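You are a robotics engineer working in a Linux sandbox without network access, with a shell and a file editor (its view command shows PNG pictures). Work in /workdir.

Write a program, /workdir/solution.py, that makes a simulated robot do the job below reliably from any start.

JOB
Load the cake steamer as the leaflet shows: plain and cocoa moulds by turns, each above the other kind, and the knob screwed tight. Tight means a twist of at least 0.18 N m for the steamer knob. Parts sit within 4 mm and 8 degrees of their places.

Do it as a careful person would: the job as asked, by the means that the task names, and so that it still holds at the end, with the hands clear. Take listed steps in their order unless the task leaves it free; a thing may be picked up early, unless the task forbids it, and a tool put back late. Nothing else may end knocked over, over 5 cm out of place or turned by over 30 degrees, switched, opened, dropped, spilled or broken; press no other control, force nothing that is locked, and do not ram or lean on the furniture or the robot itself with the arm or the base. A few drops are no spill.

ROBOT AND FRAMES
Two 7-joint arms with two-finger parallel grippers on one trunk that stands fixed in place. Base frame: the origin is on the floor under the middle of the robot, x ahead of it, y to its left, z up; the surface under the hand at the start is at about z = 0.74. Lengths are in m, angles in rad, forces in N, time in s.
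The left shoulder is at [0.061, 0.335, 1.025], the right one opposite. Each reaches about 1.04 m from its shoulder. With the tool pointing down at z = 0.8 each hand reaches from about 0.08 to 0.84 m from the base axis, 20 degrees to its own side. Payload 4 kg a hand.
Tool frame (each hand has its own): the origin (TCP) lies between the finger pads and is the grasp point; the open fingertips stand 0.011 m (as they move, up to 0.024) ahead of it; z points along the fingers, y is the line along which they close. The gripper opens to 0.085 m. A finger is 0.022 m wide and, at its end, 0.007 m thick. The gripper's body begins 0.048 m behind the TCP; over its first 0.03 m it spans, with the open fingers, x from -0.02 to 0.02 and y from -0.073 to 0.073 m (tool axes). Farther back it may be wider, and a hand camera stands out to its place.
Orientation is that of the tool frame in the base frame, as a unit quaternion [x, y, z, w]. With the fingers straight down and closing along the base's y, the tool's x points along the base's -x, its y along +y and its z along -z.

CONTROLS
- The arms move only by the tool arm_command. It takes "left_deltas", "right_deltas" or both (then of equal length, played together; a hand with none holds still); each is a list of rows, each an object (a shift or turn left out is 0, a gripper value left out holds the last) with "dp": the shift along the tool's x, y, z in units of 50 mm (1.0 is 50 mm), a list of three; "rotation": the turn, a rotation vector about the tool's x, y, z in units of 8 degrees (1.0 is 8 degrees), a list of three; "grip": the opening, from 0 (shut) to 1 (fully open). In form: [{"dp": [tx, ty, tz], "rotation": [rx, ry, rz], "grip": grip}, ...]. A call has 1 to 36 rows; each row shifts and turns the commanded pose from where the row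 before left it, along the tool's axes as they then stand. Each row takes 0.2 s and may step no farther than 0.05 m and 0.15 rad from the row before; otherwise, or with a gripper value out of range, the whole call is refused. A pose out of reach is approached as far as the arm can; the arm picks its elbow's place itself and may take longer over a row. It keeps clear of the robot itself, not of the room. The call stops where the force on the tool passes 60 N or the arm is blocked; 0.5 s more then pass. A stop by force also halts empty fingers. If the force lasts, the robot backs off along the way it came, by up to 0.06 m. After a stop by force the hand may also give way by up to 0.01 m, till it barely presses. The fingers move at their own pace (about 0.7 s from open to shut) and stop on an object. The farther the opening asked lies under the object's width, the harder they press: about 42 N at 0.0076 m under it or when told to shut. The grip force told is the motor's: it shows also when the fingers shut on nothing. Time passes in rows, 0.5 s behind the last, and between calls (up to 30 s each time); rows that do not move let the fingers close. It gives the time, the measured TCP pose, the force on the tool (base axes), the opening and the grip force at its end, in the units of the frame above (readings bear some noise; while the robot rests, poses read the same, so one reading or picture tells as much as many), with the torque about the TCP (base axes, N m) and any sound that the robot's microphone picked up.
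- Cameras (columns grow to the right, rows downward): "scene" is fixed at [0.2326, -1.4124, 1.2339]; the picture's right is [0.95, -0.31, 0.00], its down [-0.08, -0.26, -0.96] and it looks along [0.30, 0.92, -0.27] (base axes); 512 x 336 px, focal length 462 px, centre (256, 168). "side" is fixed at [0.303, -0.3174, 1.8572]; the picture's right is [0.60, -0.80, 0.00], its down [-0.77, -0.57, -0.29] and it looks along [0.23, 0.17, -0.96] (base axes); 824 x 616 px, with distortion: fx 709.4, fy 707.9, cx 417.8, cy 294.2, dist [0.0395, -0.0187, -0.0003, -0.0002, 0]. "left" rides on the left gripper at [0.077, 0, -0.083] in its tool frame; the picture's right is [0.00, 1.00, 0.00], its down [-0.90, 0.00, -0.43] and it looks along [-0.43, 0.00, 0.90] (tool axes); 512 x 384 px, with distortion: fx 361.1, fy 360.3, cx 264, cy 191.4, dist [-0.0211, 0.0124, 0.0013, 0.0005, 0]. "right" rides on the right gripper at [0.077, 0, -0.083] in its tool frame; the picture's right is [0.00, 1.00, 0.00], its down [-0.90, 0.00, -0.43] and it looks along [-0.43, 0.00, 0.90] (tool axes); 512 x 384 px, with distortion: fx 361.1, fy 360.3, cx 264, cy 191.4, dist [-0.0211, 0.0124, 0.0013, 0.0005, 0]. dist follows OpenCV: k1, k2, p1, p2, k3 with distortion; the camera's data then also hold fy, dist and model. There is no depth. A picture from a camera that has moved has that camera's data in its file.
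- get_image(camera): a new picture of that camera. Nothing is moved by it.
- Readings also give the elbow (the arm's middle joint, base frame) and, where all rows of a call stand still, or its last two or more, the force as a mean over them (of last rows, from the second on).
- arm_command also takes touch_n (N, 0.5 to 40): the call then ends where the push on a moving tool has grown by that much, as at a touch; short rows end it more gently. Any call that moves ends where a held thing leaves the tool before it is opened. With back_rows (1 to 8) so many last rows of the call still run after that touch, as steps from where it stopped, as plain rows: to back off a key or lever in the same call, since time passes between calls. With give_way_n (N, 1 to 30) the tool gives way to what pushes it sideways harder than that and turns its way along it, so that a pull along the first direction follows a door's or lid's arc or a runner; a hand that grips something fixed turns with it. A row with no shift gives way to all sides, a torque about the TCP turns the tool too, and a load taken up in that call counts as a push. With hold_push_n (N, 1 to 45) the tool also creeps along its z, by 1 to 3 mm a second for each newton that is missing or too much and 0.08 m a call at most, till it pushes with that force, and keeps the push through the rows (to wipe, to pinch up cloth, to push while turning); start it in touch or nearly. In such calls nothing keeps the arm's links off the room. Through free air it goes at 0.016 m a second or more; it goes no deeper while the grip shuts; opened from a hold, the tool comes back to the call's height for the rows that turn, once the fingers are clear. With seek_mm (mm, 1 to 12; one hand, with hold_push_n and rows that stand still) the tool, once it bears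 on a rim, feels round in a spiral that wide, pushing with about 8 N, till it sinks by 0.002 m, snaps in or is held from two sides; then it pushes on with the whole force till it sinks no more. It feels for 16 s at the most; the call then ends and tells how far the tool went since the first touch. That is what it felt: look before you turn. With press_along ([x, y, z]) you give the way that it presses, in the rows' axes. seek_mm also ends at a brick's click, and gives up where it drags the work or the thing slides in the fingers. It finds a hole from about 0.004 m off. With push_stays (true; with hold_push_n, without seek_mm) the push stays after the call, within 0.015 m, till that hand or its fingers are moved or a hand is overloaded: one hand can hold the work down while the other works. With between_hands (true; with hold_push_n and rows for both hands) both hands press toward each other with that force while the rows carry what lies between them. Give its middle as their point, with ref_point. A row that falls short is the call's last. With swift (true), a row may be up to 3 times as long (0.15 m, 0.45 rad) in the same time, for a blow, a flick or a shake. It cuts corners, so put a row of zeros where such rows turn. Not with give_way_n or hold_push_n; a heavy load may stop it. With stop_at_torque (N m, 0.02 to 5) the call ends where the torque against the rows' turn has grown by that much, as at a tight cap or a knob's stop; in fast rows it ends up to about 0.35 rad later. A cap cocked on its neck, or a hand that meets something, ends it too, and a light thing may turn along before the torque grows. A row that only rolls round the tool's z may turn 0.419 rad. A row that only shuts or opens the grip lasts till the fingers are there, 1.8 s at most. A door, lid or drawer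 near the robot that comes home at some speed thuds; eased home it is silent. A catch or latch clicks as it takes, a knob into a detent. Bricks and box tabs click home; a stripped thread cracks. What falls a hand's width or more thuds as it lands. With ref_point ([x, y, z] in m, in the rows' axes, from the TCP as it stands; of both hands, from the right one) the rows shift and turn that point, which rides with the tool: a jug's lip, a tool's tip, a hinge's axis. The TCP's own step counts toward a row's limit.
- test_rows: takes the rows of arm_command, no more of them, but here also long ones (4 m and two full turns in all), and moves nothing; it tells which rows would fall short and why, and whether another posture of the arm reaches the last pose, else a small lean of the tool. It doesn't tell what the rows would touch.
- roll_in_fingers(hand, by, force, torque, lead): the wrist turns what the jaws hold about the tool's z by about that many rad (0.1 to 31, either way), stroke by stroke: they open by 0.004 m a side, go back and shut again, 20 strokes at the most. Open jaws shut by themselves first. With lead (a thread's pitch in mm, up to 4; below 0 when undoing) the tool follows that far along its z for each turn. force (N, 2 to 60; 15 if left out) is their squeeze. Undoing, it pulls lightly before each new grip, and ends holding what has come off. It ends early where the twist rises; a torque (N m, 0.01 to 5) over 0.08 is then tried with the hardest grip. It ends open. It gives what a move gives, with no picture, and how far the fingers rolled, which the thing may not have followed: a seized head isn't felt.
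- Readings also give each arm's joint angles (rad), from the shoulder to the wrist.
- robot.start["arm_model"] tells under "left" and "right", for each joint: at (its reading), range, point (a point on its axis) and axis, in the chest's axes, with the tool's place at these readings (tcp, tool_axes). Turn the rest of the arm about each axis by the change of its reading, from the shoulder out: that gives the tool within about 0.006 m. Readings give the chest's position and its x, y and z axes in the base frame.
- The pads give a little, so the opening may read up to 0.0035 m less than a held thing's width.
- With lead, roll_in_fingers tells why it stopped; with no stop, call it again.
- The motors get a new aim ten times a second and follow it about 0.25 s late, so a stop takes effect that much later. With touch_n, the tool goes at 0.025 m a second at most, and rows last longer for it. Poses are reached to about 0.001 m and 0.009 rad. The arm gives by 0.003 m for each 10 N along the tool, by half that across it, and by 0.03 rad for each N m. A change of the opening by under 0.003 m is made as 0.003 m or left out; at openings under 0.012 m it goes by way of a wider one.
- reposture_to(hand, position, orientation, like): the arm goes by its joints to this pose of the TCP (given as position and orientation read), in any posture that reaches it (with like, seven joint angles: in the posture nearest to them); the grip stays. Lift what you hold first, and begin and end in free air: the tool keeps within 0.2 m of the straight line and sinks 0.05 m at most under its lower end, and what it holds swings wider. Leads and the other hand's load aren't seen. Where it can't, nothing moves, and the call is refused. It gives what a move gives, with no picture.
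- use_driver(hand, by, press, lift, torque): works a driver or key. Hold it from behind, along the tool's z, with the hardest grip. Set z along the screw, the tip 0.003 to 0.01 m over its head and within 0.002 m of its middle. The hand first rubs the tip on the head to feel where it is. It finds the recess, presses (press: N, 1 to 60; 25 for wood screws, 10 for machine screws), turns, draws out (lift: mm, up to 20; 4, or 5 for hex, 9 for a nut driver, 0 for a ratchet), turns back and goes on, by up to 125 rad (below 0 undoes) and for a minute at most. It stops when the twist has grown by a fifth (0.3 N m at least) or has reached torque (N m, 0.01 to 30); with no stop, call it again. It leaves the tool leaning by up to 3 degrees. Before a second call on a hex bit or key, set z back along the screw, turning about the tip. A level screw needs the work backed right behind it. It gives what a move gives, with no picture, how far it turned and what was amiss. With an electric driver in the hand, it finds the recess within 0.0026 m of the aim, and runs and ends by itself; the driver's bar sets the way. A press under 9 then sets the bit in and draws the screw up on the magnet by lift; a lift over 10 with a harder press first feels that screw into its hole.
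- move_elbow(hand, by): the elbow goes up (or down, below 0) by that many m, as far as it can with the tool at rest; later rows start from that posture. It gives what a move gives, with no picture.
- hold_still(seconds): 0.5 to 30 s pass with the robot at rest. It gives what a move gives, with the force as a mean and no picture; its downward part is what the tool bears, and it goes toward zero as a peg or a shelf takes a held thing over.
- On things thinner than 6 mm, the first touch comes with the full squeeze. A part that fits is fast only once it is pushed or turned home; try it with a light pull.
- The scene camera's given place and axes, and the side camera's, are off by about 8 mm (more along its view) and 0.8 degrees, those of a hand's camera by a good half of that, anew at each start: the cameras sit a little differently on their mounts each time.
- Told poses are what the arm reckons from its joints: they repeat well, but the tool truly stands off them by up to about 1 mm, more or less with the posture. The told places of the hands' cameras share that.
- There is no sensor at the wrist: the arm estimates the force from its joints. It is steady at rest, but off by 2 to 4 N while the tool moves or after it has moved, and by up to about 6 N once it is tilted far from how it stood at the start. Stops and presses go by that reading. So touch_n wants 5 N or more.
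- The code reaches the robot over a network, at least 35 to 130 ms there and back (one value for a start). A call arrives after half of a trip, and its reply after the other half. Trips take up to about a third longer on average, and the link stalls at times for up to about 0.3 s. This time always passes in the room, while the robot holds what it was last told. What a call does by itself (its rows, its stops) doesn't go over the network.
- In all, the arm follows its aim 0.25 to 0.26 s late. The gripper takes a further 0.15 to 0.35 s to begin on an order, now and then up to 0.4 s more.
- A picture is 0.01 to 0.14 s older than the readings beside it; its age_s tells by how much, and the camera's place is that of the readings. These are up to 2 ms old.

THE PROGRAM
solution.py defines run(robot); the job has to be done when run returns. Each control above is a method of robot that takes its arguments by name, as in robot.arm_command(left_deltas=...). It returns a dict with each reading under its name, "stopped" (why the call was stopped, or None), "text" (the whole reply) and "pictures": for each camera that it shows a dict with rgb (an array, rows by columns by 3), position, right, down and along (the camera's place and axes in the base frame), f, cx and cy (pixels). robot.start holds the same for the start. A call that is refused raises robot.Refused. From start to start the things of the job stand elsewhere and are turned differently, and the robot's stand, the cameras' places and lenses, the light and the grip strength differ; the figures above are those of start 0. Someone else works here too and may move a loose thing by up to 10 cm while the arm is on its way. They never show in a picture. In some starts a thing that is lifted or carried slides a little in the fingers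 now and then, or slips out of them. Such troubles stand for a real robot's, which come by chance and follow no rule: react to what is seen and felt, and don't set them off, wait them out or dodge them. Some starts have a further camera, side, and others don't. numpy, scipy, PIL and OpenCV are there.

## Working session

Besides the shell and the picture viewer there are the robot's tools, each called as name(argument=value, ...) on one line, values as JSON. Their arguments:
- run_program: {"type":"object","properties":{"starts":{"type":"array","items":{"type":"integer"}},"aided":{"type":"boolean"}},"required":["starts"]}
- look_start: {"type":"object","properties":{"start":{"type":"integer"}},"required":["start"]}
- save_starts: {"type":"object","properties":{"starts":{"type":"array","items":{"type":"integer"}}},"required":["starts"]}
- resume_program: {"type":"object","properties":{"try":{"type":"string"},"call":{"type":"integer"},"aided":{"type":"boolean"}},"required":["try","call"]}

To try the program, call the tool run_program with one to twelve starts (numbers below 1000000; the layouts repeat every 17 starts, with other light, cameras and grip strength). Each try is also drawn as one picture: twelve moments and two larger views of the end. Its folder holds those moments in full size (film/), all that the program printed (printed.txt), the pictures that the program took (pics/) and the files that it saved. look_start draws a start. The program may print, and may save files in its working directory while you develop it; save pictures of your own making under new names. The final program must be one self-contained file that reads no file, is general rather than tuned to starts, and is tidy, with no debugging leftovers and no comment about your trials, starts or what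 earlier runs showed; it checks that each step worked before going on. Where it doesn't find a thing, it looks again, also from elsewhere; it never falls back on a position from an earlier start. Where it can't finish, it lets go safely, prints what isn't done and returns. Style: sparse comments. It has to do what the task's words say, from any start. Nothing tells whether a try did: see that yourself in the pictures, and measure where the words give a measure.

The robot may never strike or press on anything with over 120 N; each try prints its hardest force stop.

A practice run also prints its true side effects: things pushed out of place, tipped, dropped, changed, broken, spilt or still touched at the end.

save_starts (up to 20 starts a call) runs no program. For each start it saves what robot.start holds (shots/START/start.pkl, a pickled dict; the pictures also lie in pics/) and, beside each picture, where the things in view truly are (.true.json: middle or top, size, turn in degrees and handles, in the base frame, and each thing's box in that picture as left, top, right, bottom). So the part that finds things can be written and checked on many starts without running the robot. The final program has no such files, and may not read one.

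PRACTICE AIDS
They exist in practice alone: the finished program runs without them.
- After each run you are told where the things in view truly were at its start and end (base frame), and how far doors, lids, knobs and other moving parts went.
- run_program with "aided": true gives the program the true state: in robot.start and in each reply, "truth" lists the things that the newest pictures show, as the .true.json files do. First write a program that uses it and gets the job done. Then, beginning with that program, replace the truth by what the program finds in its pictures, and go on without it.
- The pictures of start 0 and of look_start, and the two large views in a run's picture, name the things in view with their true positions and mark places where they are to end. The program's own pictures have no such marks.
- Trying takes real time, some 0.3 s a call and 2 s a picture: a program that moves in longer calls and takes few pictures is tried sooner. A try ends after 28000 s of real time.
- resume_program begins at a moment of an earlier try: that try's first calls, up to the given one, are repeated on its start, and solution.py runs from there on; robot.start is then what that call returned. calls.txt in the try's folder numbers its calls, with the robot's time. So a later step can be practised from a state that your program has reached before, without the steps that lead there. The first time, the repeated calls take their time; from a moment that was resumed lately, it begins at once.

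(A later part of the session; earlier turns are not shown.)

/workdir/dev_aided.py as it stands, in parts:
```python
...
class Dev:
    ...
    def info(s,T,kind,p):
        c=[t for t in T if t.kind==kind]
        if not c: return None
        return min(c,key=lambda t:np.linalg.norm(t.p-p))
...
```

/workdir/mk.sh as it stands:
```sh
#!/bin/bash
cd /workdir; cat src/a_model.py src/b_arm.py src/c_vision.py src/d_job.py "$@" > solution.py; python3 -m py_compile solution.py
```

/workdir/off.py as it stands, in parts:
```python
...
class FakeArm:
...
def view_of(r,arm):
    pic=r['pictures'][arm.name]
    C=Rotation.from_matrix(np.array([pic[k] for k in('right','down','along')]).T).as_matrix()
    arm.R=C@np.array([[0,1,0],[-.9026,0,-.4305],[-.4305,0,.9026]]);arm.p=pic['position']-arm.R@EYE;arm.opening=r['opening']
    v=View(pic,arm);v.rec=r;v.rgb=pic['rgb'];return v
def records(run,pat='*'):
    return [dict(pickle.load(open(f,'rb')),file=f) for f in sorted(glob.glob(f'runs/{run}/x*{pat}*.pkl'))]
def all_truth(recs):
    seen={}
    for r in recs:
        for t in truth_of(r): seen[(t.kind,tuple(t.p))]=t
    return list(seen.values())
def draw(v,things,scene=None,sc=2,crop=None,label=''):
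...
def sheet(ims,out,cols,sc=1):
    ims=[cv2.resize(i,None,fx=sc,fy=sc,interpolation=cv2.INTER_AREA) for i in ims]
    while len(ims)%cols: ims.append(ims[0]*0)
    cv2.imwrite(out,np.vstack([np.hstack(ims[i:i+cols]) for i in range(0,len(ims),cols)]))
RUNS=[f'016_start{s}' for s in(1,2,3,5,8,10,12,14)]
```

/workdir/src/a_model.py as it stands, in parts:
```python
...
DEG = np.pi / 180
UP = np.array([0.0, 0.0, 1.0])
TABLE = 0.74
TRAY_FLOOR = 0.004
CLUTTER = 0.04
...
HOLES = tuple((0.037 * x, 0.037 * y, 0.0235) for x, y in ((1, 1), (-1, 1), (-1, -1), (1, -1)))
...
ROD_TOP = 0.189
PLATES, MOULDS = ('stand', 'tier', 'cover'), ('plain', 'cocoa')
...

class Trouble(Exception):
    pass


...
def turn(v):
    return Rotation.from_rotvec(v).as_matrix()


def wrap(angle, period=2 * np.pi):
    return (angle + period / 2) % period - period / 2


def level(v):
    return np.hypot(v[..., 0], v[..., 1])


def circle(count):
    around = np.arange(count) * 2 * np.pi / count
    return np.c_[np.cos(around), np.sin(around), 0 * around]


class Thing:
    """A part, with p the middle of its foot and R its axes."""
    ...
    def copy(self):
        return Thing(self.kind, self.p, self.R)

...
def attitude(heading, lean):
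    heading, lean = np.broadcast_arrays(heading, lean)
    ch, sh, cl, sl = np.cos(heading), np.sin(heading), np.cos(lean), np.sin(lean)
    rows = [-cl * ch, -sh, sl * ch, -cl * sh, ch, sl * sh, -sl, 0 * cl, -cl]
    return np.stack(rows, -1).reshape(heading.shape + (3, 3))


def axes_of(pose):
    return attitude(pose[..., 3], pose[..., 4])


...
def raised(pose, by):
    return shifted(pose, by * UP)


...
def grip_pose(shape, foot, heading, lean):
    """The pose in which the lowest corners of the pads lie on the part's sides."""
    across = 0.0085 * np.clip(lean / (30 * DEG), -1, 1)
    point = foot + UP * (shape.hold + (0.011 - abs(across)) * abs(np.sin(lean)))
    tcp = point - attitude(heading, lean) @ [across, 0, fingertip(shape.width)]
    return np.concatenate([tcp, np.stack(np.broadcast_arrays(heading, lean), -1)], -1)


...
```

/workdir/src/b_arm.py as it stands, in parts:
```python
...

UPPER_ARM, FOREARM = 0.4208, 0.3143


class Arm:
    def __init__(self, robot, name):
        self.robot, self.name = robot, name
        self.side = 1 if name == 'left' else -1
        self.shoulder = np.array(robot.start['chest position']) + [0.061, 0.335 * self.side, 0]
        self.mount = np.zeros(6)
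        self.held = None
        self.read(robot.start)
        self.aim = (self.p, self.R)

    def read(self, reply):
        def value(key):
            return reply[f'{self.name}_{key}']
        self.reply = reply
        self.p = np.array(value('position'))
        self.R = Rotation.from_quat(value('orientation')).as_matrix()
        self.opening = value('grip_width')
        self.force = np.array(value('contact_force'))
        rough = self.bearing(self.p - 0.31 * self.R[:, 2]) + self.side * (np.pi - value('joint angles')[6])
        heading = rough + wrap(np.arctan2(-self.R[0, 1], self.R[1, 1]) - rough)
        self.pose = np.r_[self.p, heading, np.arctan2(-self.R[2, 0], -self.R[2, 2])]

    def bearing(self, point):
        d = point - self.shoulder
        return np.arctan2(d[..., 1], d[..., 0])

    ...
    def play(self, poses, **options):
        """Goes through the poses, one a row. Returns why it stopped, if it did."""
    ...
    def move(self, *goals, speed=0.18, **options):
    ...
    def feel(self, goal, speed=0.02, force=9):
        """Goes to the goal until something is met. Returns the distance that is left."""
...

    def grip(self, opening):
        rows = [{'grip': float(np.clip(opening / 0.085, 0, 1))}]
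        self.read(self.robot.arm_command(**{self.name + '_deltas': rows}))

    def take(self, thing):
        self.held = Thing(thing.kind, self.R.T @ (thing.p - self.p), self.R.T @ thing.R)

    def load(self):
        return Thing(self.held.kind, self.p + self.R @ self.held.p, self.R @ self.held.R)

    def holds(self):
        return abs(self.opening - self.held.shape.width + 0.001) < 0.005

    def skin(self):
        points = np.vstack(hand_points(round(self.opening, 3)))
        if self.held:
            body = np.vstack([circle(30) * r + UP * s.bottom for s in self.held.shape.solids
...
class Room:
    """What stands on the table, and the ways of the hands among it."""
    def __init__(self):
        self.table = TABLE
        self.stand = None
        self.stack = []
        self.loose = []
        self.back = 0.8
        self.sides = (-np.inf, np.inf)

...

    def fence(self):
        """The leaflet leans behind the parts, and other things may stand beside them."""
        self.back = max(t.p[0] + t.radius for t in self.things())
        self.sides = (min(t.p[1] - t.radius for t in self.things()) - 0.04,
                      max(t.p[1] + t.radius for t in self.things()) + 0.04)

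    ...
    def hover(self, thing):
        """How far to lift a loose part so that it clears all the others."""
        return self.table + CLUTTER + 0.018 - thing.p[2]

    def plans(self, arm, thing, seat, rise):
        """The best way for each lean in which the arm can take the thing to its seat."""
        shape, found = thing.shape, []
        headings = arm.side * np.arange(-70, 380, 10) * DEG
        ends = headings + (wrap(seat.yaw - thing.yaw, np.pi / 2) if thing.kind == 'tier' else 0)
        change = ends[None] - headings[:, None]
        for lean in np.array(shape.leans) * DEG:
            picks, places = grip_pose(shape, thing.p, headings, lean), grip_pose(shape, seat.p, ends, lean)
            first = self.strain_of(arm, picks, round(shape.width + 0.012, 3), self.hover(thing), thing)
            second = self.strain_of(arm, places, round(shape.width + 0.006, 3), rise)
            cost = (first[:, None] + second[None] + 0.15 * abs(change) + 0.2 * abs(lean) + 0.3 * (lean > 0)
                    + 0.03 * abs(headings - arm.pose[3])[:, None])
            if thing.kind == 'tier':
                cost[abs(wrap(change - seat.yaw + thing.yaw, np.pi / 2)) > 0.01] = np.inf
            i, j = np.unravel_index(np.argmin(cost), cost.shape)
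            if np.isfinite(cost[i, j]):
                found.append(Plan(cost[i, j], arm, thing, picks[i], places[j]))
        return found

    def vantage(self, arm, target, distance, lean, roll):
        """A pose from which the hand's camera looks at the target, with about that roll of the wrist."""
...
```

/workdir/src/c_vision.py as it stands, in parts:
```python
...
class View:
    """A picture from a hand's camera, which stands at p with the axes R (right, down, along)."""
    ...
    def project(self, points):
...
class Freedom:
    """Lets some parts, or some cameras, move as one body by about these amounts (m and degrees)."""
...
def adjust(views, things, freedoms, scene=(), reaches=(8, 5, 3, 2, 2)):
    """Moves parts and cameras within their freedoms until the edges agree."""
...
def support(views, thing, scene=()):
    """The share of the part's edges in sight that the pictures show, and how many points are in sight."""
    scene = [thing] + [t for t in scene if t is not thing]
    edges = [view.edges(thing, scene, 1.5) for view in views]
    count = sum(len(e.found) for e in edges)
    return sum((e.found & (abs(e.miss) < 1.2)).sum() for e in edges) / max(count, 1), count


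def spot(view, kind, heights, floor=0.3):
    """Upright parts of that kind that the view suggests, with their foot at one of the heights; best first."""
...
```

```bash
cd /workdir && cp -r src src_v1 && python3 - <<'E'
import re
a=open('src/a_model.py').read()
a=a.replace('''

class Trouble(Exception):''','''# The leaflet's steps: what goes in, the height of its foot over the stand's, and into which hole.
Step = namedtuple('Step', 'kind height hole', defaults=(None,))
STEPS = ([Step(MOULDS[k % 2], 0.014, k) for k in range(4)] + [Step('spacer', 0.046), Step('tier', 0.080)]
         + [Step(MOULDS[k % 2], 0.066, (k + 1) % 4) for k in range(4)]
         + [Step('spacer', 0.098), Step('cover', 0.132), Step('sleeve', 0.158), Step('knob', 0.178)])
TIER = 5


class Trouble(Exception):''')
open('src/a_model.py','w').write(a)

b=open('src/b_arm.py').read()
b=b.replace('''UPPER_ARM, FOREARM = 0.4208, 0.3143
''','''UPPER_ARM, FOREARM = 0.4208, 0.3143
POSTURE = [-0.3, 0.16, 0, 1.7, 0, 1.28, 1.7]
''')
b=b.replace('''        self.mount = np.zeros(6)
''','''        self.home = np.array([0.40, 0.44 * self.side, 1.04, 100 * DEG * self.side, 0])
        self.mount = np.zeros(6)
''')
b=b.replace('''        self.force = np.array(value('contact_force'))
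        rough = self.bearing(self.p - 0.31 * self.R[:, 2]) + self.side * (np.pi - value('joint angles')[6])
''','''        self.force, self.torque = np.array(value('contact_force')), np.array(value('torque'))
        self.joints = np.array(value('joint angles'))
        rough = self.bearing(self.p - 0.31 * self.R[:, 2]) + self.side * (np.pi - self.joints[6])
''')
b=b.replace('''    def grip(self, opening):''','''    def reposture(self):
        orientation = Rotation.from_matrix(axes_of(self.home)).as_quat()
        self.read(self.robot.reposture_to(hand=self.name, position=self.home[:3].tolist(),
                                          orientation=orientation.tolist(), like=POSTURE))
        self.aim = (self.p, self.R)

    def look(self):
        return View(self.robot.get_image(camera=self.name)['pictures'][self.name], self)

    def grip(self, opening):''')
b=b.replace('''        self.held = Thing(thing.kind, self.R.T @ (thing.p - self.p), self.R.T @ thing.R)
''','''        self.held = Thing(thing.kind, self.R.T @ (thing.p - self.p), self.R.T @ thing.R)

    def pose_for(self, seat, heading):
        """The pose, near that heading, that has the held part upright in the seat."""
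        axis = self.held.R[:, 2]
        lean = np.arctan2(-axis[0], -axis[2])
        if seat.kind == 'tier':
            x, y, _ = attitude(heading, lean) @ self.held.R[:, 0]
            heading += wrap(seat.yaw - np.arctan2(y, x), np.pi / 2)
        return np.r_[seat.p - attitude(heading, lean) @ self.held.p, heading, lean]
''')
b=b.replace('''    def fence(self):''','''    def seat(self, index):
        kind, height, hole = STEPS[index]
        if hole is None:
            return Thing(kind, self.stand.p + UP * height, self.stand.R)
        plate, base = (self.stand, 0) if index < TIER else (self.stack[TIER], STEPS[TIER].height)
        return Thing(kind, plate.p + plate.R @ np.r_[HOLES[hole][:2], height - base], plate.R)

    def rise(self, seat):
        """From how high a part has to come down into its seat."""
        return 0.046 if seat.kind in MOULDS else self.stand.p[2] + ROD_TOP + 0.008 - seat.p[2]

    def settle(self):
        """Puts the model's parts back into the middle of their play."""
        self.stand.p[2] = TABLE
        for index, thing in enumerate(self.stack):
            seat = self.seat(index)
            thing.p = seat.p
            if index != TIER:
                thing.R = seat.R

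    def fence(self):''')
b=b.replace('''        self.table = TABLE
''','').replace('self.table','TABLE')
b=b.replace('''        return TABLE + CLUTTER + 0.018 - thing.p[2]''','''        return max(TABLE + CLUTTER + 0.018 - thing.p[2], 0.046)''')
b=b.replace('''    def plans(self, arm, thing, seat, rise):''','''    def plans(self, arm, thing, seat, rise):''')
open('src/b_arm.py','w').write(b)

c=open('src/c_vision.py').read()
c+='''

def kind_by_colour(views, thing, scene):
    """What the part is, given its shape and the colour of its top; None if the two don't agree."""
    if thing.kind in PLATES:
        return thing.kind
    top = thing.shape.solids[-1]
    bore = top.holes[0][2] if top.holes else 0
    points = np.vstack([circle(16) * (bore + (top.radius - bore) * k) for k in (0.3, 0.5, 0.7)])
    points = thing.p + (points + UP * (top.top + 0.0005)) @ thing.R.T
    colours = np.vstack([view.colours(points, scene) for view in views])
    if len(colours) < 10:
        return None
    red, green, blue = np.median(colours, 0)
    if thing.kind in MOULDS:
        yellow = green - blue > 0.5 * (red - blue)
        return None if max(red, green) < 1.04 * blue else 'plain' if yellow else 'cocoa'
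    if thing.kind == 'sleeve':
        return 'sleeve' if green < 0.5 * red else None
    grey = 0.72 * red < blue < 1.3 * red
    return thing.kind if grey and (thing.kind == 'spacer' or green < 150) else None


def examine(views, thing, scene):
    """Fits a loose part to the views; returns how well it shows in them."""
    adjust(views, [thing], [Freedom([thing], (0.003, 0.003, 0.0015), (0, 0, 3))], scene, reaches=(3, 2, 2))
    share, count = support(views, thing, scene)
    kind = kind_by_colour(views, thing, scene)
    thing.kind = kind or thing.kind
    return share * count / (count + 8) if kind and count > 25 else 0


def recognise(views, scene):
    """The loose parts that stand in the views, the surest first."""
    found = []

    def free(thing, others):
        return all(level(thing.p - t.p) > 0.8 * (thing.radius + t.radius) for t in others)

    for kinds in (('tier', 'cover'), ('plain',), ('sleeve', 'knob', 'spacer')):
        tried = []
        for kind in kinds:
            for thing in (t for view in views for t in spot(view, kind, [TABLE + TRAY_FLOOR / 2], 0.5)):
                known = any(t.shape is thing.shape and level(t.p - thing.p) < 0.0015 for t in tried)
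                if not known and free(thing, found + scene[:1]):
                    thing.score = examine([v for v in views if level(v.p - thing.p) < 0.3], thing, scene)
                    tried.append(thing)
        for thing in sorted(tried, key=lambda t: -t.score):
            if thing.score > 0.5 and free(thing, found):
                found.append(thing)
    return sorted(found, key=lambda t: -t.score)


def refind(view, thing, scene):
    """The loose part as the view shows it near its known place, or None."""
    guesses = [thing.copy()] + [t for t in spot(view, thing.kind, [thing.p[2]]) if level(t.p - thing.p) < 0.012]
    for guess in guesses:
        guess.score = examine([view], guess, [t for t in scene if t is not thing])
    best = max(guesses, key=lambda t: t.score)
    return best if best.score > 0.45 and best.kind == thing.kind else None


def fit_stack(views, room, scene=()):
    """Fits the steamer, as far as it is built, to the views; returns the support of its top plate."""
    room.settle()
    parts = [room.stand] + room.stack
    freedoms = [Freedom(parts, (0.003, 0.003, 0.001), (0, 0, 3))]
    if len(room.stack) > TIER:
        freedoms.append(Freedom(room.stack[TIER:TIER + 5], 0.0003, (2, 2, 2)))
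    for thing in room.stack:
        if thing.kind != 'tier':
            freedoms.append(Freedom([thing], 0.0007 if thing.kind in MOULDS else 0.0004,
                                    (1, 1, 0) if thing.kind == 'cover' else 0))
    adjust(views, parts, freedoms, scene)
    return support(views, [t for t in parts if t.kind in PLATES][-1], parts + list(scene))


def fit_load(view, arm, scene):
    """Finds how the part sits in the fingers; returns its support."""
    load = arm.load()
    axes = turn(UP * arm.pose[3])
    freedom = Freedom([load], (0.003, 0.0005, 0.002), (0.5, 3, 4), load.p + UP * load.shape.hold, axes)
    adjust([view], [load], [freedom], scene, reaches=(10, 6, 4, 3, 2))
    arm.take(load)
    return support([view], load, scene)
'''
open('src/c_vision.py','w').write(c)
E
cat > src/d_job.py <<'E'


class Job:
    def __init__(self, robot):
        self.robot = robot
        self.arms = [Arm(robot, 'left'), Arm(robot, 'right')]
        self.room = Room()

    def other(self, arm):
        return self.arms[arm is self.arms[0]]

    def go(self, arm, goal):
        route = self.room.route(arm, goal)
        if route is None:
            raise Trouble(f'the {arm.name} hand has no clear way')
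        stopped = arm.move(*route)
        if stopped:
            raise Trouble(f'the {arm.name} hand stopped on its way: {stopped}')

    def park(self, arm):
        if np.linalg.norm(arm.p - arm.home[:3]) > 0.01:
            self.go(arm, arm.home)
        if abs(arm.joints[0] + arm.joints[2] - POSTURE[0]) > 1.5 or abs(arm.joints[4]) > 0.6:
            arm.reposture()

    def look_at(self, arm, target, distance=0.31, lean=-25, roll=110):
        """A view of the target, or None if the hand can't get one."""
        self.park(self.other(arm))
        pose = self.room.vantage(arm, np.array(target), distance, lean * DEG, roll * DEG)
        if pose is None:
            return None
        if arm.opening < 0.08 and not arm.held:
            arm.grip(0.085)
        self.go(arm, pose)
        return arm.look()

    def find_stand(self, arm):
        for x, y in ((0.6, -0.05), (0.6, 0.12), (0.6, -0.22), (0.45, 0), (0.7, 0)):
            view = self.look_at(arm, (x, y, TABLE + 0.03), 0.40, -15, 90)
            stand = view and find_stand(view)
            if stand:
                return stand
        raise Trouble('the stand was not found')

    def calibrate(self, arm):
        """Finds the stand, and with it where the hand's camera truly sits."""
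        for _ in range(3):
            if self.room.stand is None:
                self.room.stand = self.find_stand(arm)
            target = np.r_[self.room.stand.p[:2], TABLE + 0.032]
            views = [self.look_at(arm, target, *way) for way in
                     ((0.29, 10, 25), (0.29, 10, 90), (0.33, -25, 110), (0.33, -25, 180), (0.33, -25, 250))]
            seen = [(view, stand) for view in views if view for stand in [find_stand(view)] if stand]
            if len(seen) >= 4:
                stand, mount, misfit = calibrate(*map(list, zip(*seen)))
                if misfit < 5:
                    self.room.stand, arm.mount = stand, mount
                    return
            self.room.stand = None
        raise Trouble(f'the {arm.name} camera could not be calibrated')

    def scan(self, arm):
        y = self.room.stand.p[1]
        spots = [(0.72, d) for d in (0.07, 0.2, 0.33, 0.45)] + [(0.5, d) for d in (0.45, 0.33, 0.2, 0.07)]
        views = [self.look_at(arm, (x, y + arm.side * d, TABLE + 0.01)) for x, d in spots]
        return [view for view in views if view]

    def get_bearings(self):
        for arm in self.arms:
            arm.reposture()
        views = []
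        for arm in self.arms:
            self.calibrate(arm)
            views += self.scan(arm)
        self.room.loose = recognise(views, [self.room.stand])
        self.room.fence()

    def choose(self, seat):
        room = self.room
        wanted = sum(step.kind == seat.kind for step in STEPS[len(room.stack):])
        things = [t for t in room.loose if t.kind == seat.kind][:wanted]
        plans = [p for arm in self.arms for t in things for p in room.plans(arm, t, seat, room.rise(seat))]
        if not plans:
            raise Trouble(f'no {seat.kind} is within reach')
        return min(plans, key=lambda plan: plan.cost)

    def pick(self, plan):
        arm, thing, room = plan.arm, plan.thing, self.room
        shape = thing.shape
        self.park(self.other(arm))
        arm.grip(shape.width + 0.03)
        self.go(arm, raised(plan.pick, room.hover(thing)))
        seen = refind(arm.look(), thing, room.things())
        if seen is None:
            raise Trouble(f'the {thing.kind} is no longer where it was')
        thing.p, thing.R = seen.p, seen.R
        pose = grip_pose(shape, thing.p, *plan.pick[3:])
        arm.grip(shape.width + 0.012)
        arm.move(raised(pose, 0.04), speed=0.08)
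        if arm.feel(pose, speed=0.025) > 0.003:
            raise Trouble(f'the fingers met something at the {thing.kind}')
        arm.grip(shape.width - (0.005 if thing.kind in MOULDS else 0.008))
        arm.take(thing)
        arm.held.p[1] = 0
        if not arm.holds():
            raise Trouble(f'the {thing.kind} is not in the fingers')
        room.loose.remove(thing)
        stopped = arm.move(raised(pose, room.hover(thing)), speed=0.08)
        if stopped:
            raise Trouble(f'lifting the {thing.kind} stopped: {stopped}')

    def locate(self, arm, views, scene=()):
        share, count = fit_stack(views, self.room, scene)
        if share < 0.4:
            raise Trouble('the steamer is not where it was')

    def place(self, plan, index):
        arm, room = plan.arm, self.room
        seat = room.seat(index)
        rise = room.rise(seat)
        self.go(arm, raised(arm.pose_for(seat, plan.place[3]), rise))
        for attempt in range(4):
            view = arm.look()
            fit_load(view, arm, room.things())
            if seat.kind in MOULDS:
                self.locate(arm, [view], [arm.load()])
            seat = room.seat(index)
            pose = arm.pose_for(seat, plan.place[3])
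            arm.move(raised(pose, rise), speed=0.05)
            if seat.kind not in MOULDS:
                left = arm.feel(raised(pose, max(rise - 0.035, 0)), speed=0.012)
            if seat.kind in MOULDS or left < 0.003:
                left = arm.feel(raised(pose, 0.0005), speed=0.025)
            if left < (0.008 if seat.kind == 'knob' else 0.003):
                return seat
            arm.move(raised(pose, rise), speed=0.05)
        raise Trouble(f'the {seat.kind} does not go into its place')

    def release(self, arm, rise):
        arm.grip(arm.held.shape.width + 0.006)
        arm.held = None
        arm.move(raised(arm.pose, rise), speed=0.1)

    def fill(self, index):
        room = self.room
        seat = room.seat(index)
        plan = self.choose(seat)
        arm = plan.arm
        if seat.kind not in MOULDS:
            self.park(self.other(arm))
            arm.grip(0.06)
            self.go(arm, raised(plan.place, room.rise(seat) + 0.01))
            self.locate(arm, [arm.look()])
        self.pick(plan)
        seat = self.place(plan, index)
        if seat.kind == 'knob':
            return
        self.release(arm, room.rise(seat))
        room.stack.append(seat)
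        self.locate(arm, [arm.look()])

    def work(self):
        self.get_bearings()
        for index in range(len(STEPS)):
            self.fill(index)


def run(robot):
    job = Job(robot)
    try:
        job.work()
    except (Trouble, robot.Refused) as trouble:
        print(f'Not done: {trouble}')
E
cat > dev_log.py <<'E'

import pickle,copy,sys,traceback,time
NAMES={'plain batter mould':'plain','cocoa batter mould':'cocoa','spacer tube':'spacer','steamer tier':'tier','drip cover':'cover','grip sleeve':'sleeve','steamer knob':'knob','steamer stand':'stand'}
class G: n=0;calls=0;truth=[];job=None;f=None;t=0
def say(*a):
    if G.f is None: G.f=open('dev.txt','w')
    print(f'[{G.calls} t{G.t:.0f} x{G.n}]',*a,file=G.f);G.f.flush()
def truth_of(r):
    out=[]
    for t in r.get('truth',[]):
        if t['name'] in NAMES:
            k=NAMES[t['name']];o=Thing(k,t['centre'],turn(UP*t['yaw']*DEG));o.p[2]=t['foot_top_z'][0];o.info=t;out.append(o)
    return out
def err(t):
    c=[q for q in G.truth if q.kind==t.kind]
    if not c: return f'{t.kind} {np.round(t.p,4)} tilt {t.tilt/DEG:.1f}'
    q=min(c,key=lambda q:np.linalg.norm(q.p-t.p));mid=t.p+t.R[:,2]*t.height/2
    return f'{t.kind} err {np.round((np.r_[mid[:2],t.p[2]]-q.p)*1e3,1)} tilt {t.tilt/DEG:.1f}/{q.info["tilt"]}'+(f' yaw {wrap(t.yaw-q.yaw,np.pi/2)/DEG:.1f}' if t.kind in('stand','tier') else '')
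class Log:
    def __init__(s,robot): s.r=robot;s.start=robot.start;s.L=[];s.Refused=robot.Refused
    def __getattr__(s,k):
        f=getattr(s.r,k)
        def g(**kw):
            G.calls+=1
            try: r=f(**kw)
            except s.Refused as e: say('REFUSED',k,e);raise
            s.L.append((k,kw,{a:b for a,b in r.items() if a not in('pictures',)}));G.t=r.get('t',G.t)
            if k=='get_image': G.truth=truth_of(r);G.last=r
            if r.get('stopped'): say('  stopped:',r['stopped'])
            for l in r['text'].split('\n'):
                if any(w in l for w in('sound','heard','thud','crack','click','fell short','falls short')): say('  TEXT',l[:200])
            return r
        return g
def hook(owner,name,after=None,before=None):
    f=owner[name] if isinstance(owner,dict) else getattr(owner,name)
    def g(*a,**k):
        if before: before(*a,**k)
        r=f(*a,**k)
        if after: after(r,*a,**k)
        return r
    if isinstance(owner,dict): owner[name]=g
    else: setattr(owner,name,g)
def dump(t): return t and (t.kind,t.p.copy(),t.R.copy())
def on_look(v,arm):
    G.n+=1;tag=sys._getframe(2).f_code.co_name;room=G.job.room;r=G.last
    rec=dict(pictures={arm.name:r['pictures'][arm.name]},truth=r.get('truth',[]),tag=tag,tcp=(arm.p,arm.R),pose=arm.pose,opening=arm.opening,mount=arm.mount,held=dump(arm.held),stand=dump(room.stand),stack=[dump(t) for t in room.stack],loose=[dump(t) for t in room.loose],call=G.calls)
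    pickle.dump(rec,open(f'x{G.n:03d}_{arm.name}_{tag}.pkl','wb'))
D=globals()
hook(Arm,'look',on_look)
hook(Arm,'feel',lambda r,arm,*a,**k:say(f'  feel left {r*1e3:.1f} F',np.round(arm.force,1)))
hook(Arm,'reposture',lambda r,arm:say('  reposture',arm.name,arm.joints))
hook(Arm,'holds',lambda r,arm:r or say('  NOT HELD',arm.opening))
hook(D,'calibrate',lambda r,v,s:say('cal',len(v),err(r[0]),np.round(r[1][:3]*1e3,1),np.round(r[1][3:]/DEG,2),round(r[2],1)))
hook(D,'recognise',lambda r,*a:say('recognise',[(t.kind,round(t.score,2),np.round(t.p,3).tolist()) for t in r]))
hook(D,'refind',lambda r,v,t,s:say('  refind',r and f'{r.score:.2f} moved {np.round((r.p-t.p)*1e3,1)} {err(r)}'))
hook(D,'fit_stack',lambda r,v,room,*a:say(f'  stack {r[0]:.2f}/{r[1]}',err(room.stand),'|',room.stack and err(room.stack[-1])+' s=%.2f/%d'%support(v,room.stack[-1],room.things()+list(a[0] if a else []))))
hook(D,'fit_load',lambda r,v,arm,s:say(f'  load {r[0]:.2f}/{r[1]}',err(arm.load()),'moved',np.round((arm.held.p-G.held.p)*1e3,1),'w',arm.opening),lambda v,arm,s:setattr(G,'held',arm.held.copy()))
hook(Job,'pick',before=lambda job,p:say(f'== {len(job.room.stack)} {p.thing.kind} {p.arm.name} cost {p.cost:.2f} lean {p.pick[4]/DEG:.0f} h {p.pick[3]/DEG:.0f}->{p.place[3]/DEG:.0f}'))
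hook(Job,'__init__',lambda r,job,robot:setattr(G,'job',job))
hook(Trouble,'__init__',before=lambda e,*a:say('TROUBLE',*a))
run0=run
def run(robot):
    robot=Log(robot);t0=time.time()
    try: run0(robot)
    except Exception: say(traceback.format_exc());print('EXCEPTION')
    finally:
        pickle.dump(robot.L,open('log.pkl','wb'));say('end, real',round(time.time()-t0),'cpu',round(time.process_time()))
E
./mk.sh dev_log.py && cat > t6.py <<'E'
from off import *
M=pickle.load(open('mounts.pkl','rb'))
for run in RUNS:
    recs=records(run);T=all_truth(recs);st=[t for t in T if t.kind=='stand'][0];V=[];t0=time.time()
    for h in('left','right'):
        arm=FakeArm(h);arm.mount=M[run,h];V+=[view_of(r,arm) for r in recs if h in r['pictures'] and r['tag']=='survey']
    F=recognise(V,[st]);out=[];E=[]
    for t in F:
        q=min(T,key=lambda q:level(q.p-t.p));ok=q.kind==t.kind and level(q.p-t.p)<.004
        out.append(f"{t.kind[:3]}{t.score:.2f}"+('' if ok else '!!'+str(np.round(t.p,2))))
        if ok: E.append(abs(t.p-q.p)*1e3)
    print(run,round(time.time()-t0),len(E),np.round(np.max(E,0),1),*out)
E
./mk.sh; python3 t6.py
```

```text
016_start1 9 14 [1.  0.9 2.3] tie0.93 coc0.91 pla0.90 coc0.90 cov0.88 coc0.85 sle0.85 pla0.84 spa0.83 pla0.82 coc0.81 kno0.80 pla0.80 spa0.76
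016_start2 9 14 [1.2 1.3 1. ] cov0.91 coc0.90 coc0.87 coc0.87 tie0.86 pla0.86 pla0.85 spa0.85 coc0.84 sle0.84 pla0.82 pla0.78 spa0.73 kno0.68
016_start3 9 14 [1.2 0.9 2.4] tie0.92 coc0.90 coc0.90 sle0.88 coc0.88 cov0.88 coc0.87 spa0.87 pla0.87 spa0.85 pla0.85 pla0.82 pla0.78 kno0.62
016_start5 9 14 [0.9 0.9 1.8] cov0.97 tie0.89 coc0.86 coc0.85 spa0.85 pla0.84 coc0.84 sle0.82 coc0.82 pla0.81 spa0.81 pla0.79 pla0.79 kno0.74
016_start8 8 14 [1.8 1.2 2.5] tie0.92 coc0.92 coc0.90 coc0.89 pla0.89 pla0.89 coc0.87 cov0.87 sle0.86 pla0.86 spa0.85 pla0.84 spa0.83 kno0.77
016_start10 9 14 [0.8 1.1 3.2] tie0.93 cov0.90 coc0.89 pla0.89 coc0.88 coc0.88 sle0.87 coc0.87 spa0.87 pla0.85 spa0.84 pla0.77 pla0.75 kno0.74
016_start12 10 14 [1.7 1.2 1.8] tie0.90 pla0.86 coc0.86 coc0.82 coc0.81 coc0.80 pla0.78 pla0.73 cov0.73 sle0.68 spa0.67 kno0.66 spa0.66 pla0.66
016_start14 9 14 [0.8 1.5 2.9] tie0.91 cov0.90 pla0.86 pla0.86 coc0.85 coc0.84 coc0.83 spa0.83 coc0.82 pla0.82 sle0.82 kno0.81 spa0.74 pla0.63
```

```bash
cd /workdir && ./mk.sh dev_log.py
```

```text
(no output)
```

run_program(starts=[0,3], aided=true)

```text
start 0: the program ran to its end; ended at 387 s after 235 calls; force stops 0; side effects: none; picture: runs/019_start0/film.png
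truly, at the start (base frame, m): steamer stand middle [0.646, -0.144, 0.834], turned 4.0 degrees; steamer tier middle [0.717, 0.155, 0.753], turned -90.0 degrees; drip cover middle [0.71, -0.498, 0.757], turned 79.0 degrees; spacer tube middle [0.61, 0.08, 0.761], turned 85.0 degrees; spacer tube middle [0.659, -0.353, 0.761], turned 180.0 degrees; grip sleeve middle [0.796, -0.01, 0.754], turned 80.0 degrees; plain batter mould middle [0.542, 0.116, 0.76], turned -164.0 degrees; cocoa batter mould middle [0.55, 0.011, 0.76], turned 135.0 degrees; cocoa batter mould middle [0.65, 0.018, 0.76], turned -90.0 degrees; plain batter mould middle [0.539, 0.212, 0.76], turned -11.0 degrees; cocoa batter mould middle [0.58, -0.349, 0.76], turned 161.0 degrees; plain batter mould middle [0.565, -0.535, 0.76], turned -90.0 degrees; plain batter mould middle [0.565, -0.445, 0.76], turned -90.0 degrees; cocoa batter mould middle [0.413, -0.412, 0.756], turned -82.0 degrees; steamer knob middle [0.777, -0.345, 0.753], turned -90.0 degrees; brown baking tray middle [0.665, -0.44, 0.746], turned -90.0 degrees
truly, at the end (base frame, m): steamer stand middle [0.647, -0.145, 0.834], turned 5.0 degrees; steamer tier middle [0.648, -0.145, 0.829], turned -84.0 degrees; drip cover middle [0.71, -0.498, 0.757], turned 79.0 degrees; spacer tube middle [0.647, -0.144, 0.803], turned 86.0 degrees; spacer tube middle [0.659, -0.353, 0.761], turned 180.0 degrees; grip sleeve middle [0.796, -0.01, 0.754], turned 80.0 degrees; plain batter mould middle [0.689, -0.178, 0.822], turned -164.0 degrees; cocoa batter mould middle [0.615, -0.185, 0.822], turned 136.0 degrees; cocoa batter mould middle [0.608, -0.112, 0.771], turned -89.0 degrees; plain batter mould middle [0.68, -0.104, 0.771],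 turned -11.0 degrees; cocoa batter mould middle [0.68, -0.104, 0.823], turned 161.0 degrees; plain batter mould middle [0.607, -0.112, 0.822], turned -89.0 degrees; plain batter mould middle [0.613, -0.185, 0.771], turned -90.0 degrees; cocoa batter mould middle [0.686, -0.178, 0.771], turned -81.0 degrees; steamer knob middle [0.777, -0.345, 0.753], turned -90.0 degrees; steamer leaflet middle [0.922, -0.168, 0.873], turned -90.0 degrees
Not done: no spacer is within reach

start 3: the program ran to its end; ended at 228 s after 138 calls; force stops 0; side effects: none; picture: runs/019_start3/film.png
truly, at the start (base frame, m): steamer stand middle [0.651, -0.077, 0.834], turned 81.0 degrees; steamer tier middle [0.667, 0.255, 0.753], turned -90.0 degrees; drip cover middle [0.667, -0.385, 0.757], turned -90.0 degrees; spacer tube middle [0.665, 0.104, 0.761], turned -57.0 degrees; spacer tube middle [0.67, -0.245, 0.761], turned -90.0 degrees; grip sleeve middle [0.727, 0.1, 0.754], turned -179.0 degrees; plain batter mould middle [0.515, 0.215, 0.76], turned -90.0 degrees; cocoa batter mould middle [0.5, 0.095, 0.76], turned -170.0 degrees; cocoa batter mould middle [0.597, 0.092, 0.76], turned -113.0 degrees; plain batter mould middle [0.515, 0.305, 0.76], turned -90.0 degrees; cocoa batter mould middle [0.6, -0.248, 0.76], turned -90.0 degrees; plain batter mould middle [0.515, -0.435, 0.76], turned -90.0 degrees; plain batter mould middle [0.528, -0.347, 0.76], turned -36.0 degrees; cocoa batter mould middle [0.407, -0.23, 0.756], turned 110.0 degrees; steamer knob middle [0.739, -0.231, 0.753], turned 147.0 degrees; brown baking tray middle [0.615, -0.34, 0.746], turned -90.0 degrees
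truly, at the end (base frame, m): steamer stand middle [0.651, -0.077, 0.834], turned 81.0 degrees; steamer tier middle [0.667, 0.255, 0.753], turned -90.0 degrees; drip cover middle [0.667, -0.385, 0.757], turned -90.0 degrees; spacer tube middle [0.665, 0.104, 0.761], turned -57.0 degrees; spacer tube middle [0.651, -0.076, 0.803], turned -87.0 degrees; grip sleeve middle [0.727, 0.1, 0.754], turned -179.0 degrees; plain batter mould middle [0.694, -0.045, 0.771], turned -89.0 degrees; cocoa batter mould middle [0.681, -0.12, 0.771], turned -170.0 degrees; cocoa batter mould middle [0.62, -0.035, 0.771], turned -113.0 degrees; plain batter mould middle [0.515, 0.305, 0.76], turned -90.0 degrees; cocoa batter mould middle [0.6, -0.248, 0.76], turned -90.0 degrees; plain batter mould middle [0.608, -0.108, 0.771], turned -89.0 degrees; plain batter mould middle [0.528, -0.347, 0.76], turned -36.0 degrees; cocoa batter mould middle [0.407, -0.23, 0.756], turned 110.0 degrees; steamer knob middle [0.739, -0.231, 0.753], turned 147.0 degrees; steamer leaflet middle [0.875, -0.054, 0.873], turned -90.0 degrees
Not done: the steamer is not where it was
```

```bash
cd /workdir && cut -c1-220 runs/019_start0/dev.txt; echo; tail -22 runs/019_start3/dev.txt | cut -c1-220
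```

```text
[1 t3 x0]   reposture left [-0.312  0.134  0.007  1.735 -0.002  1.271  1.717]
[2 t6 x0]   reposture right [-0.375  0.138 -0.063  1.731  0.007  1.274  1.709]
[14 t27 x6] cal 5 stand err [ 0.1  0.1 -0.1] tilt 0.0/0 yaw 0.7 [ 1.1 -1.4 -7.3] [-0.19 -0.09 -0.02] 1.2
[41 t65 x19] cal 5 stand err [-1.4  0.8  0.7] tilt 0.0/0 yaw 0.9 [0.  5.8 4.9] [-0.08  0.35 -0.07] 1.1
[57 t90 x27] recognise [('spacer', np.float64(0.92), [0.61, 0.08, 0.745]), ('tier', np.float64(0.88), [0.716, 0.156, 0.746]), ('cocoa', np.float64(0.87), [0.412, -0.411, 0.743]), ('cocoa', np.float64(0.84), [0.55, 0.011,
[57 t90 x27] == 0 plain left cost 0.20 lean -32 h 90->90
[61 t108 x28]   refind 0.87 moved [0.6 0.1 3.7] plain err [0.1 0.1 3.8] tilt 0.0/0
[64 t112 x28]   feel left 0.5 F [1.5 3.1 1.4]
[68 t119 x29]   load 1.00/75 plain err [ 0.5 -0.9  3.9] tilt 0.6/0 moved [ 0.8 -0.1  0.3] w 0.0528
[68 t119 x29]   stack 0.84/445 stand err [-0.7 -0.8  0.1] tilt 0.0/0 yaw 0.9 | []
[70 t122 x29]   feel left 3.6 F [2.  4.2 6.6]
[72 t124 x30]   load 0.97/76 plain err [ 0.  -0.8  3.9] tilt 0.5/0 moved [-0.7 -0.1 -0.3] w 0.0528
[72 t124 x30]   stack 0.85/436 stand err [ 0.  -0.1  0.3] tilt 0.0/0 yaw 0.9 | []
[74 t127 x30]   feel left 3.1 F [0.7 3.3 4.4]
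[76 t128 x31]   load 1.00/75 plain err [-0.4 -0.9  4.6] tilt 0.5/0 moved [ 0.4  0.1 -0.3] w 0.0528
[76 t128 x31]   stack 0.86/440 stand err [ 0.1 -0.4  0.8] tilt 0.0/0 yaw 0.9 | []
[78 t132 x31]   feel left 3.2 F [-0.1  3.4  3.8]
[80 t134 x32]   load 0.99/76 plain err [-0.1 -1.   4.4] tilt 0.5/0 moved [-0.2  0.1  0.4] w 0.0528
[80 t134 x32]   stack 0.82/434 stand err [-0.1 -0.4  0.3] tilt 0.0/0 yaw -0.0 | []
[82 t137 x32]   feel left 2.9 F [0.1 2.9 3.6]
[85 t140 x33]   stack 0.89/471 stand err [ 0.  -0.4  1.1] tilt 0.0/0 yaw -0.0 | plain err [ 0.6 -0.4  3.3] tilt 0.0/0 s=0.96/83
[85 t140 x33] == 1 cocoa left cost 0.38 lean -16 h 180->180
[88 t145 x34]   refind 0.78 moved [0.1 0.6 1.7] cocoa err [0.1 1.1 1.6] tilt 0.0/0
[91 t150 x34]   feel left 0.6 F [-1.3  0.3  0.4]
[95 t156 x35]   load 0.88/117 cocoa err [0.8 0.6 3.1] tilt 0.8/0 moved [ 1.1 -0.  -1. ] w 0.0539
[95 t156 x35]   stack 0.89/350 stand err [0.7 0.1 0.8] tilt 0.0/0 yaw -0.3 | plain err [0.9 0.3 2.9] tilt 0.0/0 s=0.92/87
[97 t160 x35]   feel left 1.7 F [-1.3  3.3  2.3]
[100 t162 x36]   stack 0.88/345 stand err [1.3 0.2 0.3] tilt 0.0/0 yaw -0.3 | cocoa err [1.  0.4 1.2] tilt 0.0/0 s=0.75/116
[100 t162 x36] == 2 plain right cost 0.20 lean -32 h -90->-90
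[104 t170 x37]   refind 0.78 moved [-0.9 -1.  -1. ] plain err [-1.2  1.   0.6] tilt 0.0/0
[107 t174 x37]   feel left 1.0 F [-1.  -1.1 -0.2]
[111 t181 x38]   load 0.99/99 plain err [-0.8  0.5 -2.3] tilt 6.0/0 moved [-0.3 -0.1  3.7] w 0.0539
[111 t181 x38]   stack 0.89/248 stand err [-1.2  0.3  3.2] tilt 0.0/0 yaw 0.1 | cocoa err [-1.3  0.6  2.7] tilt 0.0/0 s=0.93/85
[113 t185 x38]   feel left 0.8 F [ 2.1 -1.7 -1.4]
[116 t188 x39]   stack 0.93/270 stand err [-1.6  1.   2. ] tilt 0.0/0 yaw 0.6 | plain err [-0.4 -0.2  1.7] tilt 0.0/0 s=0.93/85
[116 t188 x39] == 3 cocoa right cost 0.56 lean 16 h -220->-220
[119 t194 x40]   refind 0.70 moved [ 1.6 -0.1 -0.7] cocoa err [0.3 0.9 2. ] tilt 0.0/0
[122 t198 x40]   feel left 0.4 F [ 0.5 -0.2  1.5]
[126 t206 x41]   load 0.73/134 cocoa err [0.8 0.2 4.4] tilt 0.4/0 moved [ 0.3 -0.2 -2.5] w 0.0539
[126 t206 x41]   stack 0.83/278 stand err [-0.4  0.4  1.7] tilt 0.0/0 yaw -0.2 | plain err [0.4 0.9 1.1] tilt 0.0/0 s=0.72/36
[128 t209 x41]   feel left 2.0 F [-0.3 -0.6  4.6]
[131 t212 x42]   stack 0.69/269 stand err [0.7 1.1 2.5] tilt 0.0/0 yaw 0.3 | cocoa err [0.4 0.9 3.4] tilt 0.0/0 s=0.73/141
[134 t216 x43]   stack 0.62/50 stand err [-0.5  0.   0.4] tilt 0.0/0 yaw 0.6 | cocoa err [ 0.9 -0.2  0.4] tilt 0.0/0 s=0.00/0
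[134 t216 x43] == 4 spacer right cost 1.54 lean 38 h -250->-250
[137 t221 x44]   refind 0.58 moved [ 0.5 -1.8  0.7] spacer err [ 0.3 -1.6  2.1] tilt 0.0/0
[140 t226 x44]   feel left 1.1 F [-1.6 -1.8  1. ]
[144 t232 x45]   load 0.76/109 spacer err [ 0.6 -3.5  2.6] tilt 5.2/1 moved [ 2.2  0.1 -2.5] w 0.0175
[146 t235 x45]   stopped: stopped in row 7 (right hand): the force on the tool changed by as much as was asked; the commanded pose now lies on the row's line, as far along as the tool got
[147 t236 x45]   stopped: stopped in row 5 (right hand): the force on the tool changed by as much as was asked; the commanded pose now lies on the row's line, as far along as the tool got
[147 t236 x45]   feel left 28.2 F [ 1.2 -0.8  0.6]
[149 t237 x46]   load 0.90/106 spacer err [-1.   0.2  2.1] tilt 1.4/3 moved [-2.7  0.2  3.1] w 0.0175
[151 t242 x46]   feel left 0.5 F [ 0.2 -0.7 -0.4]
[152 t247 x46]   feel left 1.1 F [ 0.8 -0.3  2.2]
[155 t250 x47]   stack 0.54/41 stand err [-0.4  0.1  0. ] tilt 0.0/0 yaw 0.3 | spacer err [0.6 0.1 0. ] tilt 0.0/0 s=0.00/0
[158 t253 x48]   stack 0.56/61 stand err [-0.7 -0.6  0.4] tilt 0.0/0 yaw 0.8 | spacer err [ 0.3 -0.6  0.4] tilt 0.0/0 s=0.00/0
[158 t253 x48] == 5 tier right cost 1.26 lean 35 h -290->-285
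[161 t258 x49]   refind 0.87 moved [-1.  -1.5 -1.3] tier err [-1.6 -0.7  0.5] tilt 0.0/0 yaw 0.3
[164 t264 x49]   feel left 0.4 F [ 0.3 -0.6 -1.5]
[168 t271 x50]   load 0.83/714 tier err [-0.9 -1.3  2.3] tilt 0.5/0 yaw 0.7 moved [-0.4 -0.2 -1.1] w 0.0206
[170 t276 x50]   feel left 1.4 F [-2.5 -2.6  1.1]
[171 t280 x50]   feel left 1.1 F [-1.  -2.6  1.5]
[174 t283 x51]   stack 0.87/319 stand err [-0.6 -0.7  1.3] tilt 0.0/0 yaw 1.2 | tier err [-1.8 -1.4  1.6] tilt 0.1/0 yaw 0.6 s=0.87/319
[174 t283 x51] == 6 plain right cost 0.02 lean 0 h -250->-250
[177 t288 x52]   refind 0.71 moved [1.7 1.9 1.8] plain err [0.2 1.1 1.2] tilt 0.0/0
[180 t292 x52]   feel left 1.1 F [-0.3  0.1  2.3]
[184 t300 x53]   load 0.95/129 plain err [-0.4  0.6  3.7] tilt 2.4/0 moved [-0.8 -0.1 -2.8] w 0.0539
[184 t300 x53]   stack 0.88/433 stand err [-0.2  0.7  2.4] tilt 0.0/0 yaw 0.8 | tier err [-0.9  0.1  3.2] tilt 0.4/0 yaw 0.7 s=0.88/433
[186 t304 x53]   feel left 0.9 F [ 0.2 -0.4  1.2]
[189 t306 x54]   stack 0.91/449 stand err [-0.5  0.6  2.6] tilt 0.0/0 yaw -0.1 | plain err [-1.4  0.2  5.4] tilt 3.4/3 s=0.85/131
[189 t306 x54] == 7 cocoa right cost 0.10 lean 0 h -100->-100
[192 t314 x55]   refind 0.62 moved [-0.9  0.7  1.8] cocoa err [-1.4  0.6  2.1] tilt 0.0/0
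[195 t318 x55]   feel left 0.2 F [-0.4 -1.4  1.2]
[199 t325 x56]   load 0.88/129 cocoa err [-1.3  1.1  3.3] tilt 0.9/0 moved [ 0.5 -0.7 -1.2] w 0.0532
[199 t325 x56]   stack 0.82/350 stand err [-1.2  2.   2. ] tilt 0.0/0 yaw -0.0 | plain err [-0.9  2.   2.9] tilt 3.3/3 s=0.88/50
[201 t329 x56]   feel left 1.4 F [ 0.9 -1.4  0.3]
[204 t331 x57]   stack 0.85/288 stand err [-1.   1.7  2. ] tilt 0.0/0 yaw 0.2 | cocoa err [-1.   1.5  5.2] tilt 2.8/3 s=0.88/133
[204 t331 x57] == 8 plain right cost 0.14 lean 0 h -10->-10
[207 t338 x58]   refind 0.88 moved [-1.2  0.5  3.6] plain err [-1.9  0.4  4. ] tilt 0.0/0
[210 t342 x58]   feel left 0.9 F [ 0.1 -2.   1.5]
[214 t351 x59]   load 0.83/130 plain err [-2.1  0.7  4.5] tilt 1.9/0 moved [ 1.1 -0.1 -0.3] w 0.0539
[214 t351 x59]   stack 0.89/326 stand err [-1.3  1.2  2.5] tilt 0.0/0 yaw -0.3 | cocoa err [-1.4  0.2  4.2] tilt 2.3/3 s=0.82/51
[216 t354 x59]   feel left 1.0 F [1.1 0.7 1.4]
[219 t357 x60]   stack 0.89/256 stand err [-1.   0.5  2.4] tilt 0.0/0 yaw -0.7 | plain err [-2.9  0.   2. ] tilt 1.2/1 s=0.49/93
[219 t357 x60] == 9 cocoa right cost 0.63 lean 8 h -300->-300
[223 t369 x61]   refind 0.84 moved [-0.3 -1.2  2.4] cocoa err [-1.5 -0.6  4.2] tilt 0.0/0
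[226 t373 x61]   feel left 0.8 F [ 1.8 -1.1  0. ]
[230 t380 x62]   load 0.72/103 cocoa err [-1.3  0.1  3.5] tilt 0.2/0 moved [-1.2  0.2  0.9] w 0.0528
[230 t380 x62]   stack 0.81/198 stand err [-0.7  0.2  1.3] tilt 0.0/0 yaw 0.0 | plain err [-3.5 -0.2  1.3] tilt 1.5/1 s=0.82/57
[232 t384 x62]   feel left 0.2 F [ 2.6 -2.5  0.2]
[235 t386 x63]   stack 0.79/157 stand err [-1.   0.2  0.8] tilt 0.0/0 yaw -0.4 | cocoa err [-0.7  0.4  1.4] tilt 0.7/0 s=0.74/89
[235 t386 x63] TROUBLE no spacer is within reach
[235 t386 x63] end, real 449 cpu 32

[95 t159 x34]   feel left 0.8 F [1.7 0.3 1.2]
[99 t166 x35]   load 0.87/121 plain err [1.2 0.5 2.5] tilt 2.3/0 moved [-1.8  0.1  1.9] w 0.0532
[99 t166 x35]   stack 0.88/219 stand err [0.5 0.1 1. ] tilt 0.0/0 yaw -0.3 | cocoa err [0.5 0.4 1.5] tilt 0.0/0 s=0.83/88
[101 t169 x35]   feel left 1.4 F [2.  1.4 2.2]
[104 t171 x36]   stack 0.82/222 stand err [ 0.6 -0.1  1. ] tilt 0.0/0 yaw -0.3 | plain err [0.5 0.2 2.4] tilt 0.0/0 s=0.75/120
[104 t171 x36] == 3 cocoa right cost 0.50 lean 16 h -230->-230
[107 t179 x37]   refind 0.77 moved [ 0.2 -1.7  0.5] cocoa err [ 0.1 -1.1  2. ] tilt 0.0/0
[110 t183 x37]   feel left 0.5 F [ 0.8  0.3 -0.2]
[114 t192 x38]   load 0.73/139 cocoa err [ 0.3 -2.4  2.9] tilt 0.8/1 moved [ 0.7  0.3 -0.9] w 0.0536
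[114 t192 x38]   stack 0.89/273 stand err [ 0.6 -2.   0.9] tilt 0.0/0 yaw -0.5 | plain err [ 0.3 -1.7  1.6] tilt 0.0/0 s=0.78/49
[116 t195 x38]   feel left 0.9 F [1.1 0.8 1.7]
[119 t197 x39]   stack 0.82/272 stand err [ 1.  -2.2  0.5] tilt 0.0/0 yaw -0.2 | cocoa err [ 0.5 -1.5  1.4] tilt 0.0/0 s=0.76/148
[122 t200 x40]   stack 0.60/62 stand err [-0.6 -1.6 -0.5] tilt 0.0/0 yaw 0.5 | cocoa err [ 0.5 -0.7 -0.5] tilt 0.0/0 s=0.00/0
[122 t200 x40] == 4 spacer right cost 1.53 lean 38 h -250->-250
[125 t205 x41]   refind 0.56 moved [ 1.  -5.2  1.2] spacer err [ 0.9 -5.1  1.9] tilt 0.0/0
[128 t209 x41]   feel left 0.4 F [ 0.7  1.4 -0.4]
[132 t214 x42]   load 0.58/113 spacer err [ 0.5 -1.6  1.1] tilt 11.2/1 moved [0.8 0.2 1.1] w 0.0176
[134 t219 x42]   feel left 0.9 F [0.2 0.9 1.4]
[135 t224 x42]   feel left 0.7 F [0.2 1.6 4.6]
[138 t227 x43]   stack 0.39/33 stand err [ 0.2 -1.5  0.3] tilt 0.0/0 yaw 0.9 | spacer err [ 0.2 -2.5  0.3] tilt 0.0/0 s=0.00/0
[138 t227 x43] TROUBLE the steamer is not where it was
[138 t227 x43] end, real 260 cpu 29
```

```bash
cd /workdir && cat >> off.py <<'E'
def mk(d): return d and Thing(*d)
def state(r):
    h=list(r['pictures'])[0];arm=Arm.__new__(Arm);arm.name=h;arm.mount=r['mount'];arm.p,arm.R=r['tcp'];arm.pose=r['pose'];arm.opening=r['opening'];arm.held=mk(r['held']);arm.side=1 if h=='left' else -1;arm.shoulder=np.array([.061,.335*arm.side,1.025])
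    v=View(r['pictures'][h],arm);v.rgb=r['pictures'][h]['rgb'];v.rec=r
    room=Room();room.stand=mk(r['stand']);room.stack=[mk(d) for d in r['stack']];room.loose=[mk(d) for d in r['loose']]
    return arm,v,room
def rec(run,n): return records(run,f'{n:03d}')[0]
def crop(v,im,p,half,sc):
    u=np.round(v.project(p)).astype(int);a=np.clip(u-half,0,[512-2*half,384-2*half]);return im[a[1]*sc:(a[1]+2*half)*sc,a[0]*sc:(a[0]+2*half)*sc]
E
grep recognise runs/019_start0/dev.txt | sed 's/np.float64//g'
cat > t7.py <<'E'
from off import *
ims=[]
for run,n in(('019_start0',29),('019_start0',35),('019_start0',41),('019_start0',53),('019_start0',45),('019_start3',42)):
    arm,v,room=state(rec(run,n));fit_load(v,arm,room.things());t=arm.load()
    ims.append(crop(v,draw(v,[t],sc=3),t.p+UP*.022,100,3))
sheet(ims,'v/a.jpg',3,.9)
E
./mk.sh; python3 t7.py
```

```text
[57 t90 x27] recognise [('spacer', (0.92), [0.61, 0.08, 0.745]), ('tier', (0.88), [0.716, 0.156, 0.746]), ('cocoa', (0.87), [0.412, -0.411, 0.743]), ('cocoa', (0.84), [0.55, 0.011, 0.744]), ('sleeve', (0.83), [0.796, -0.009, 0.743]), ('plain', (0.81), [0.541, 0.116, 0.744]), ('cover', (0.81), [0.709, -0.496, 0.748]), ('cocoa', (0.81), [0.65, 0.018, 0.744]), ('plain', (0.8), [0.539, 0.212, 0.744]), ('knob', (0.7), [0.776, -0.342, 0.744]), ('cocoa', (0.67), [0.579, -0.348, 0.746]), ('plain', (0.66), [0.565, -0.443, 0.746]), ('plain', (0.57), [0.563, -0.536, 0.743])]
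```

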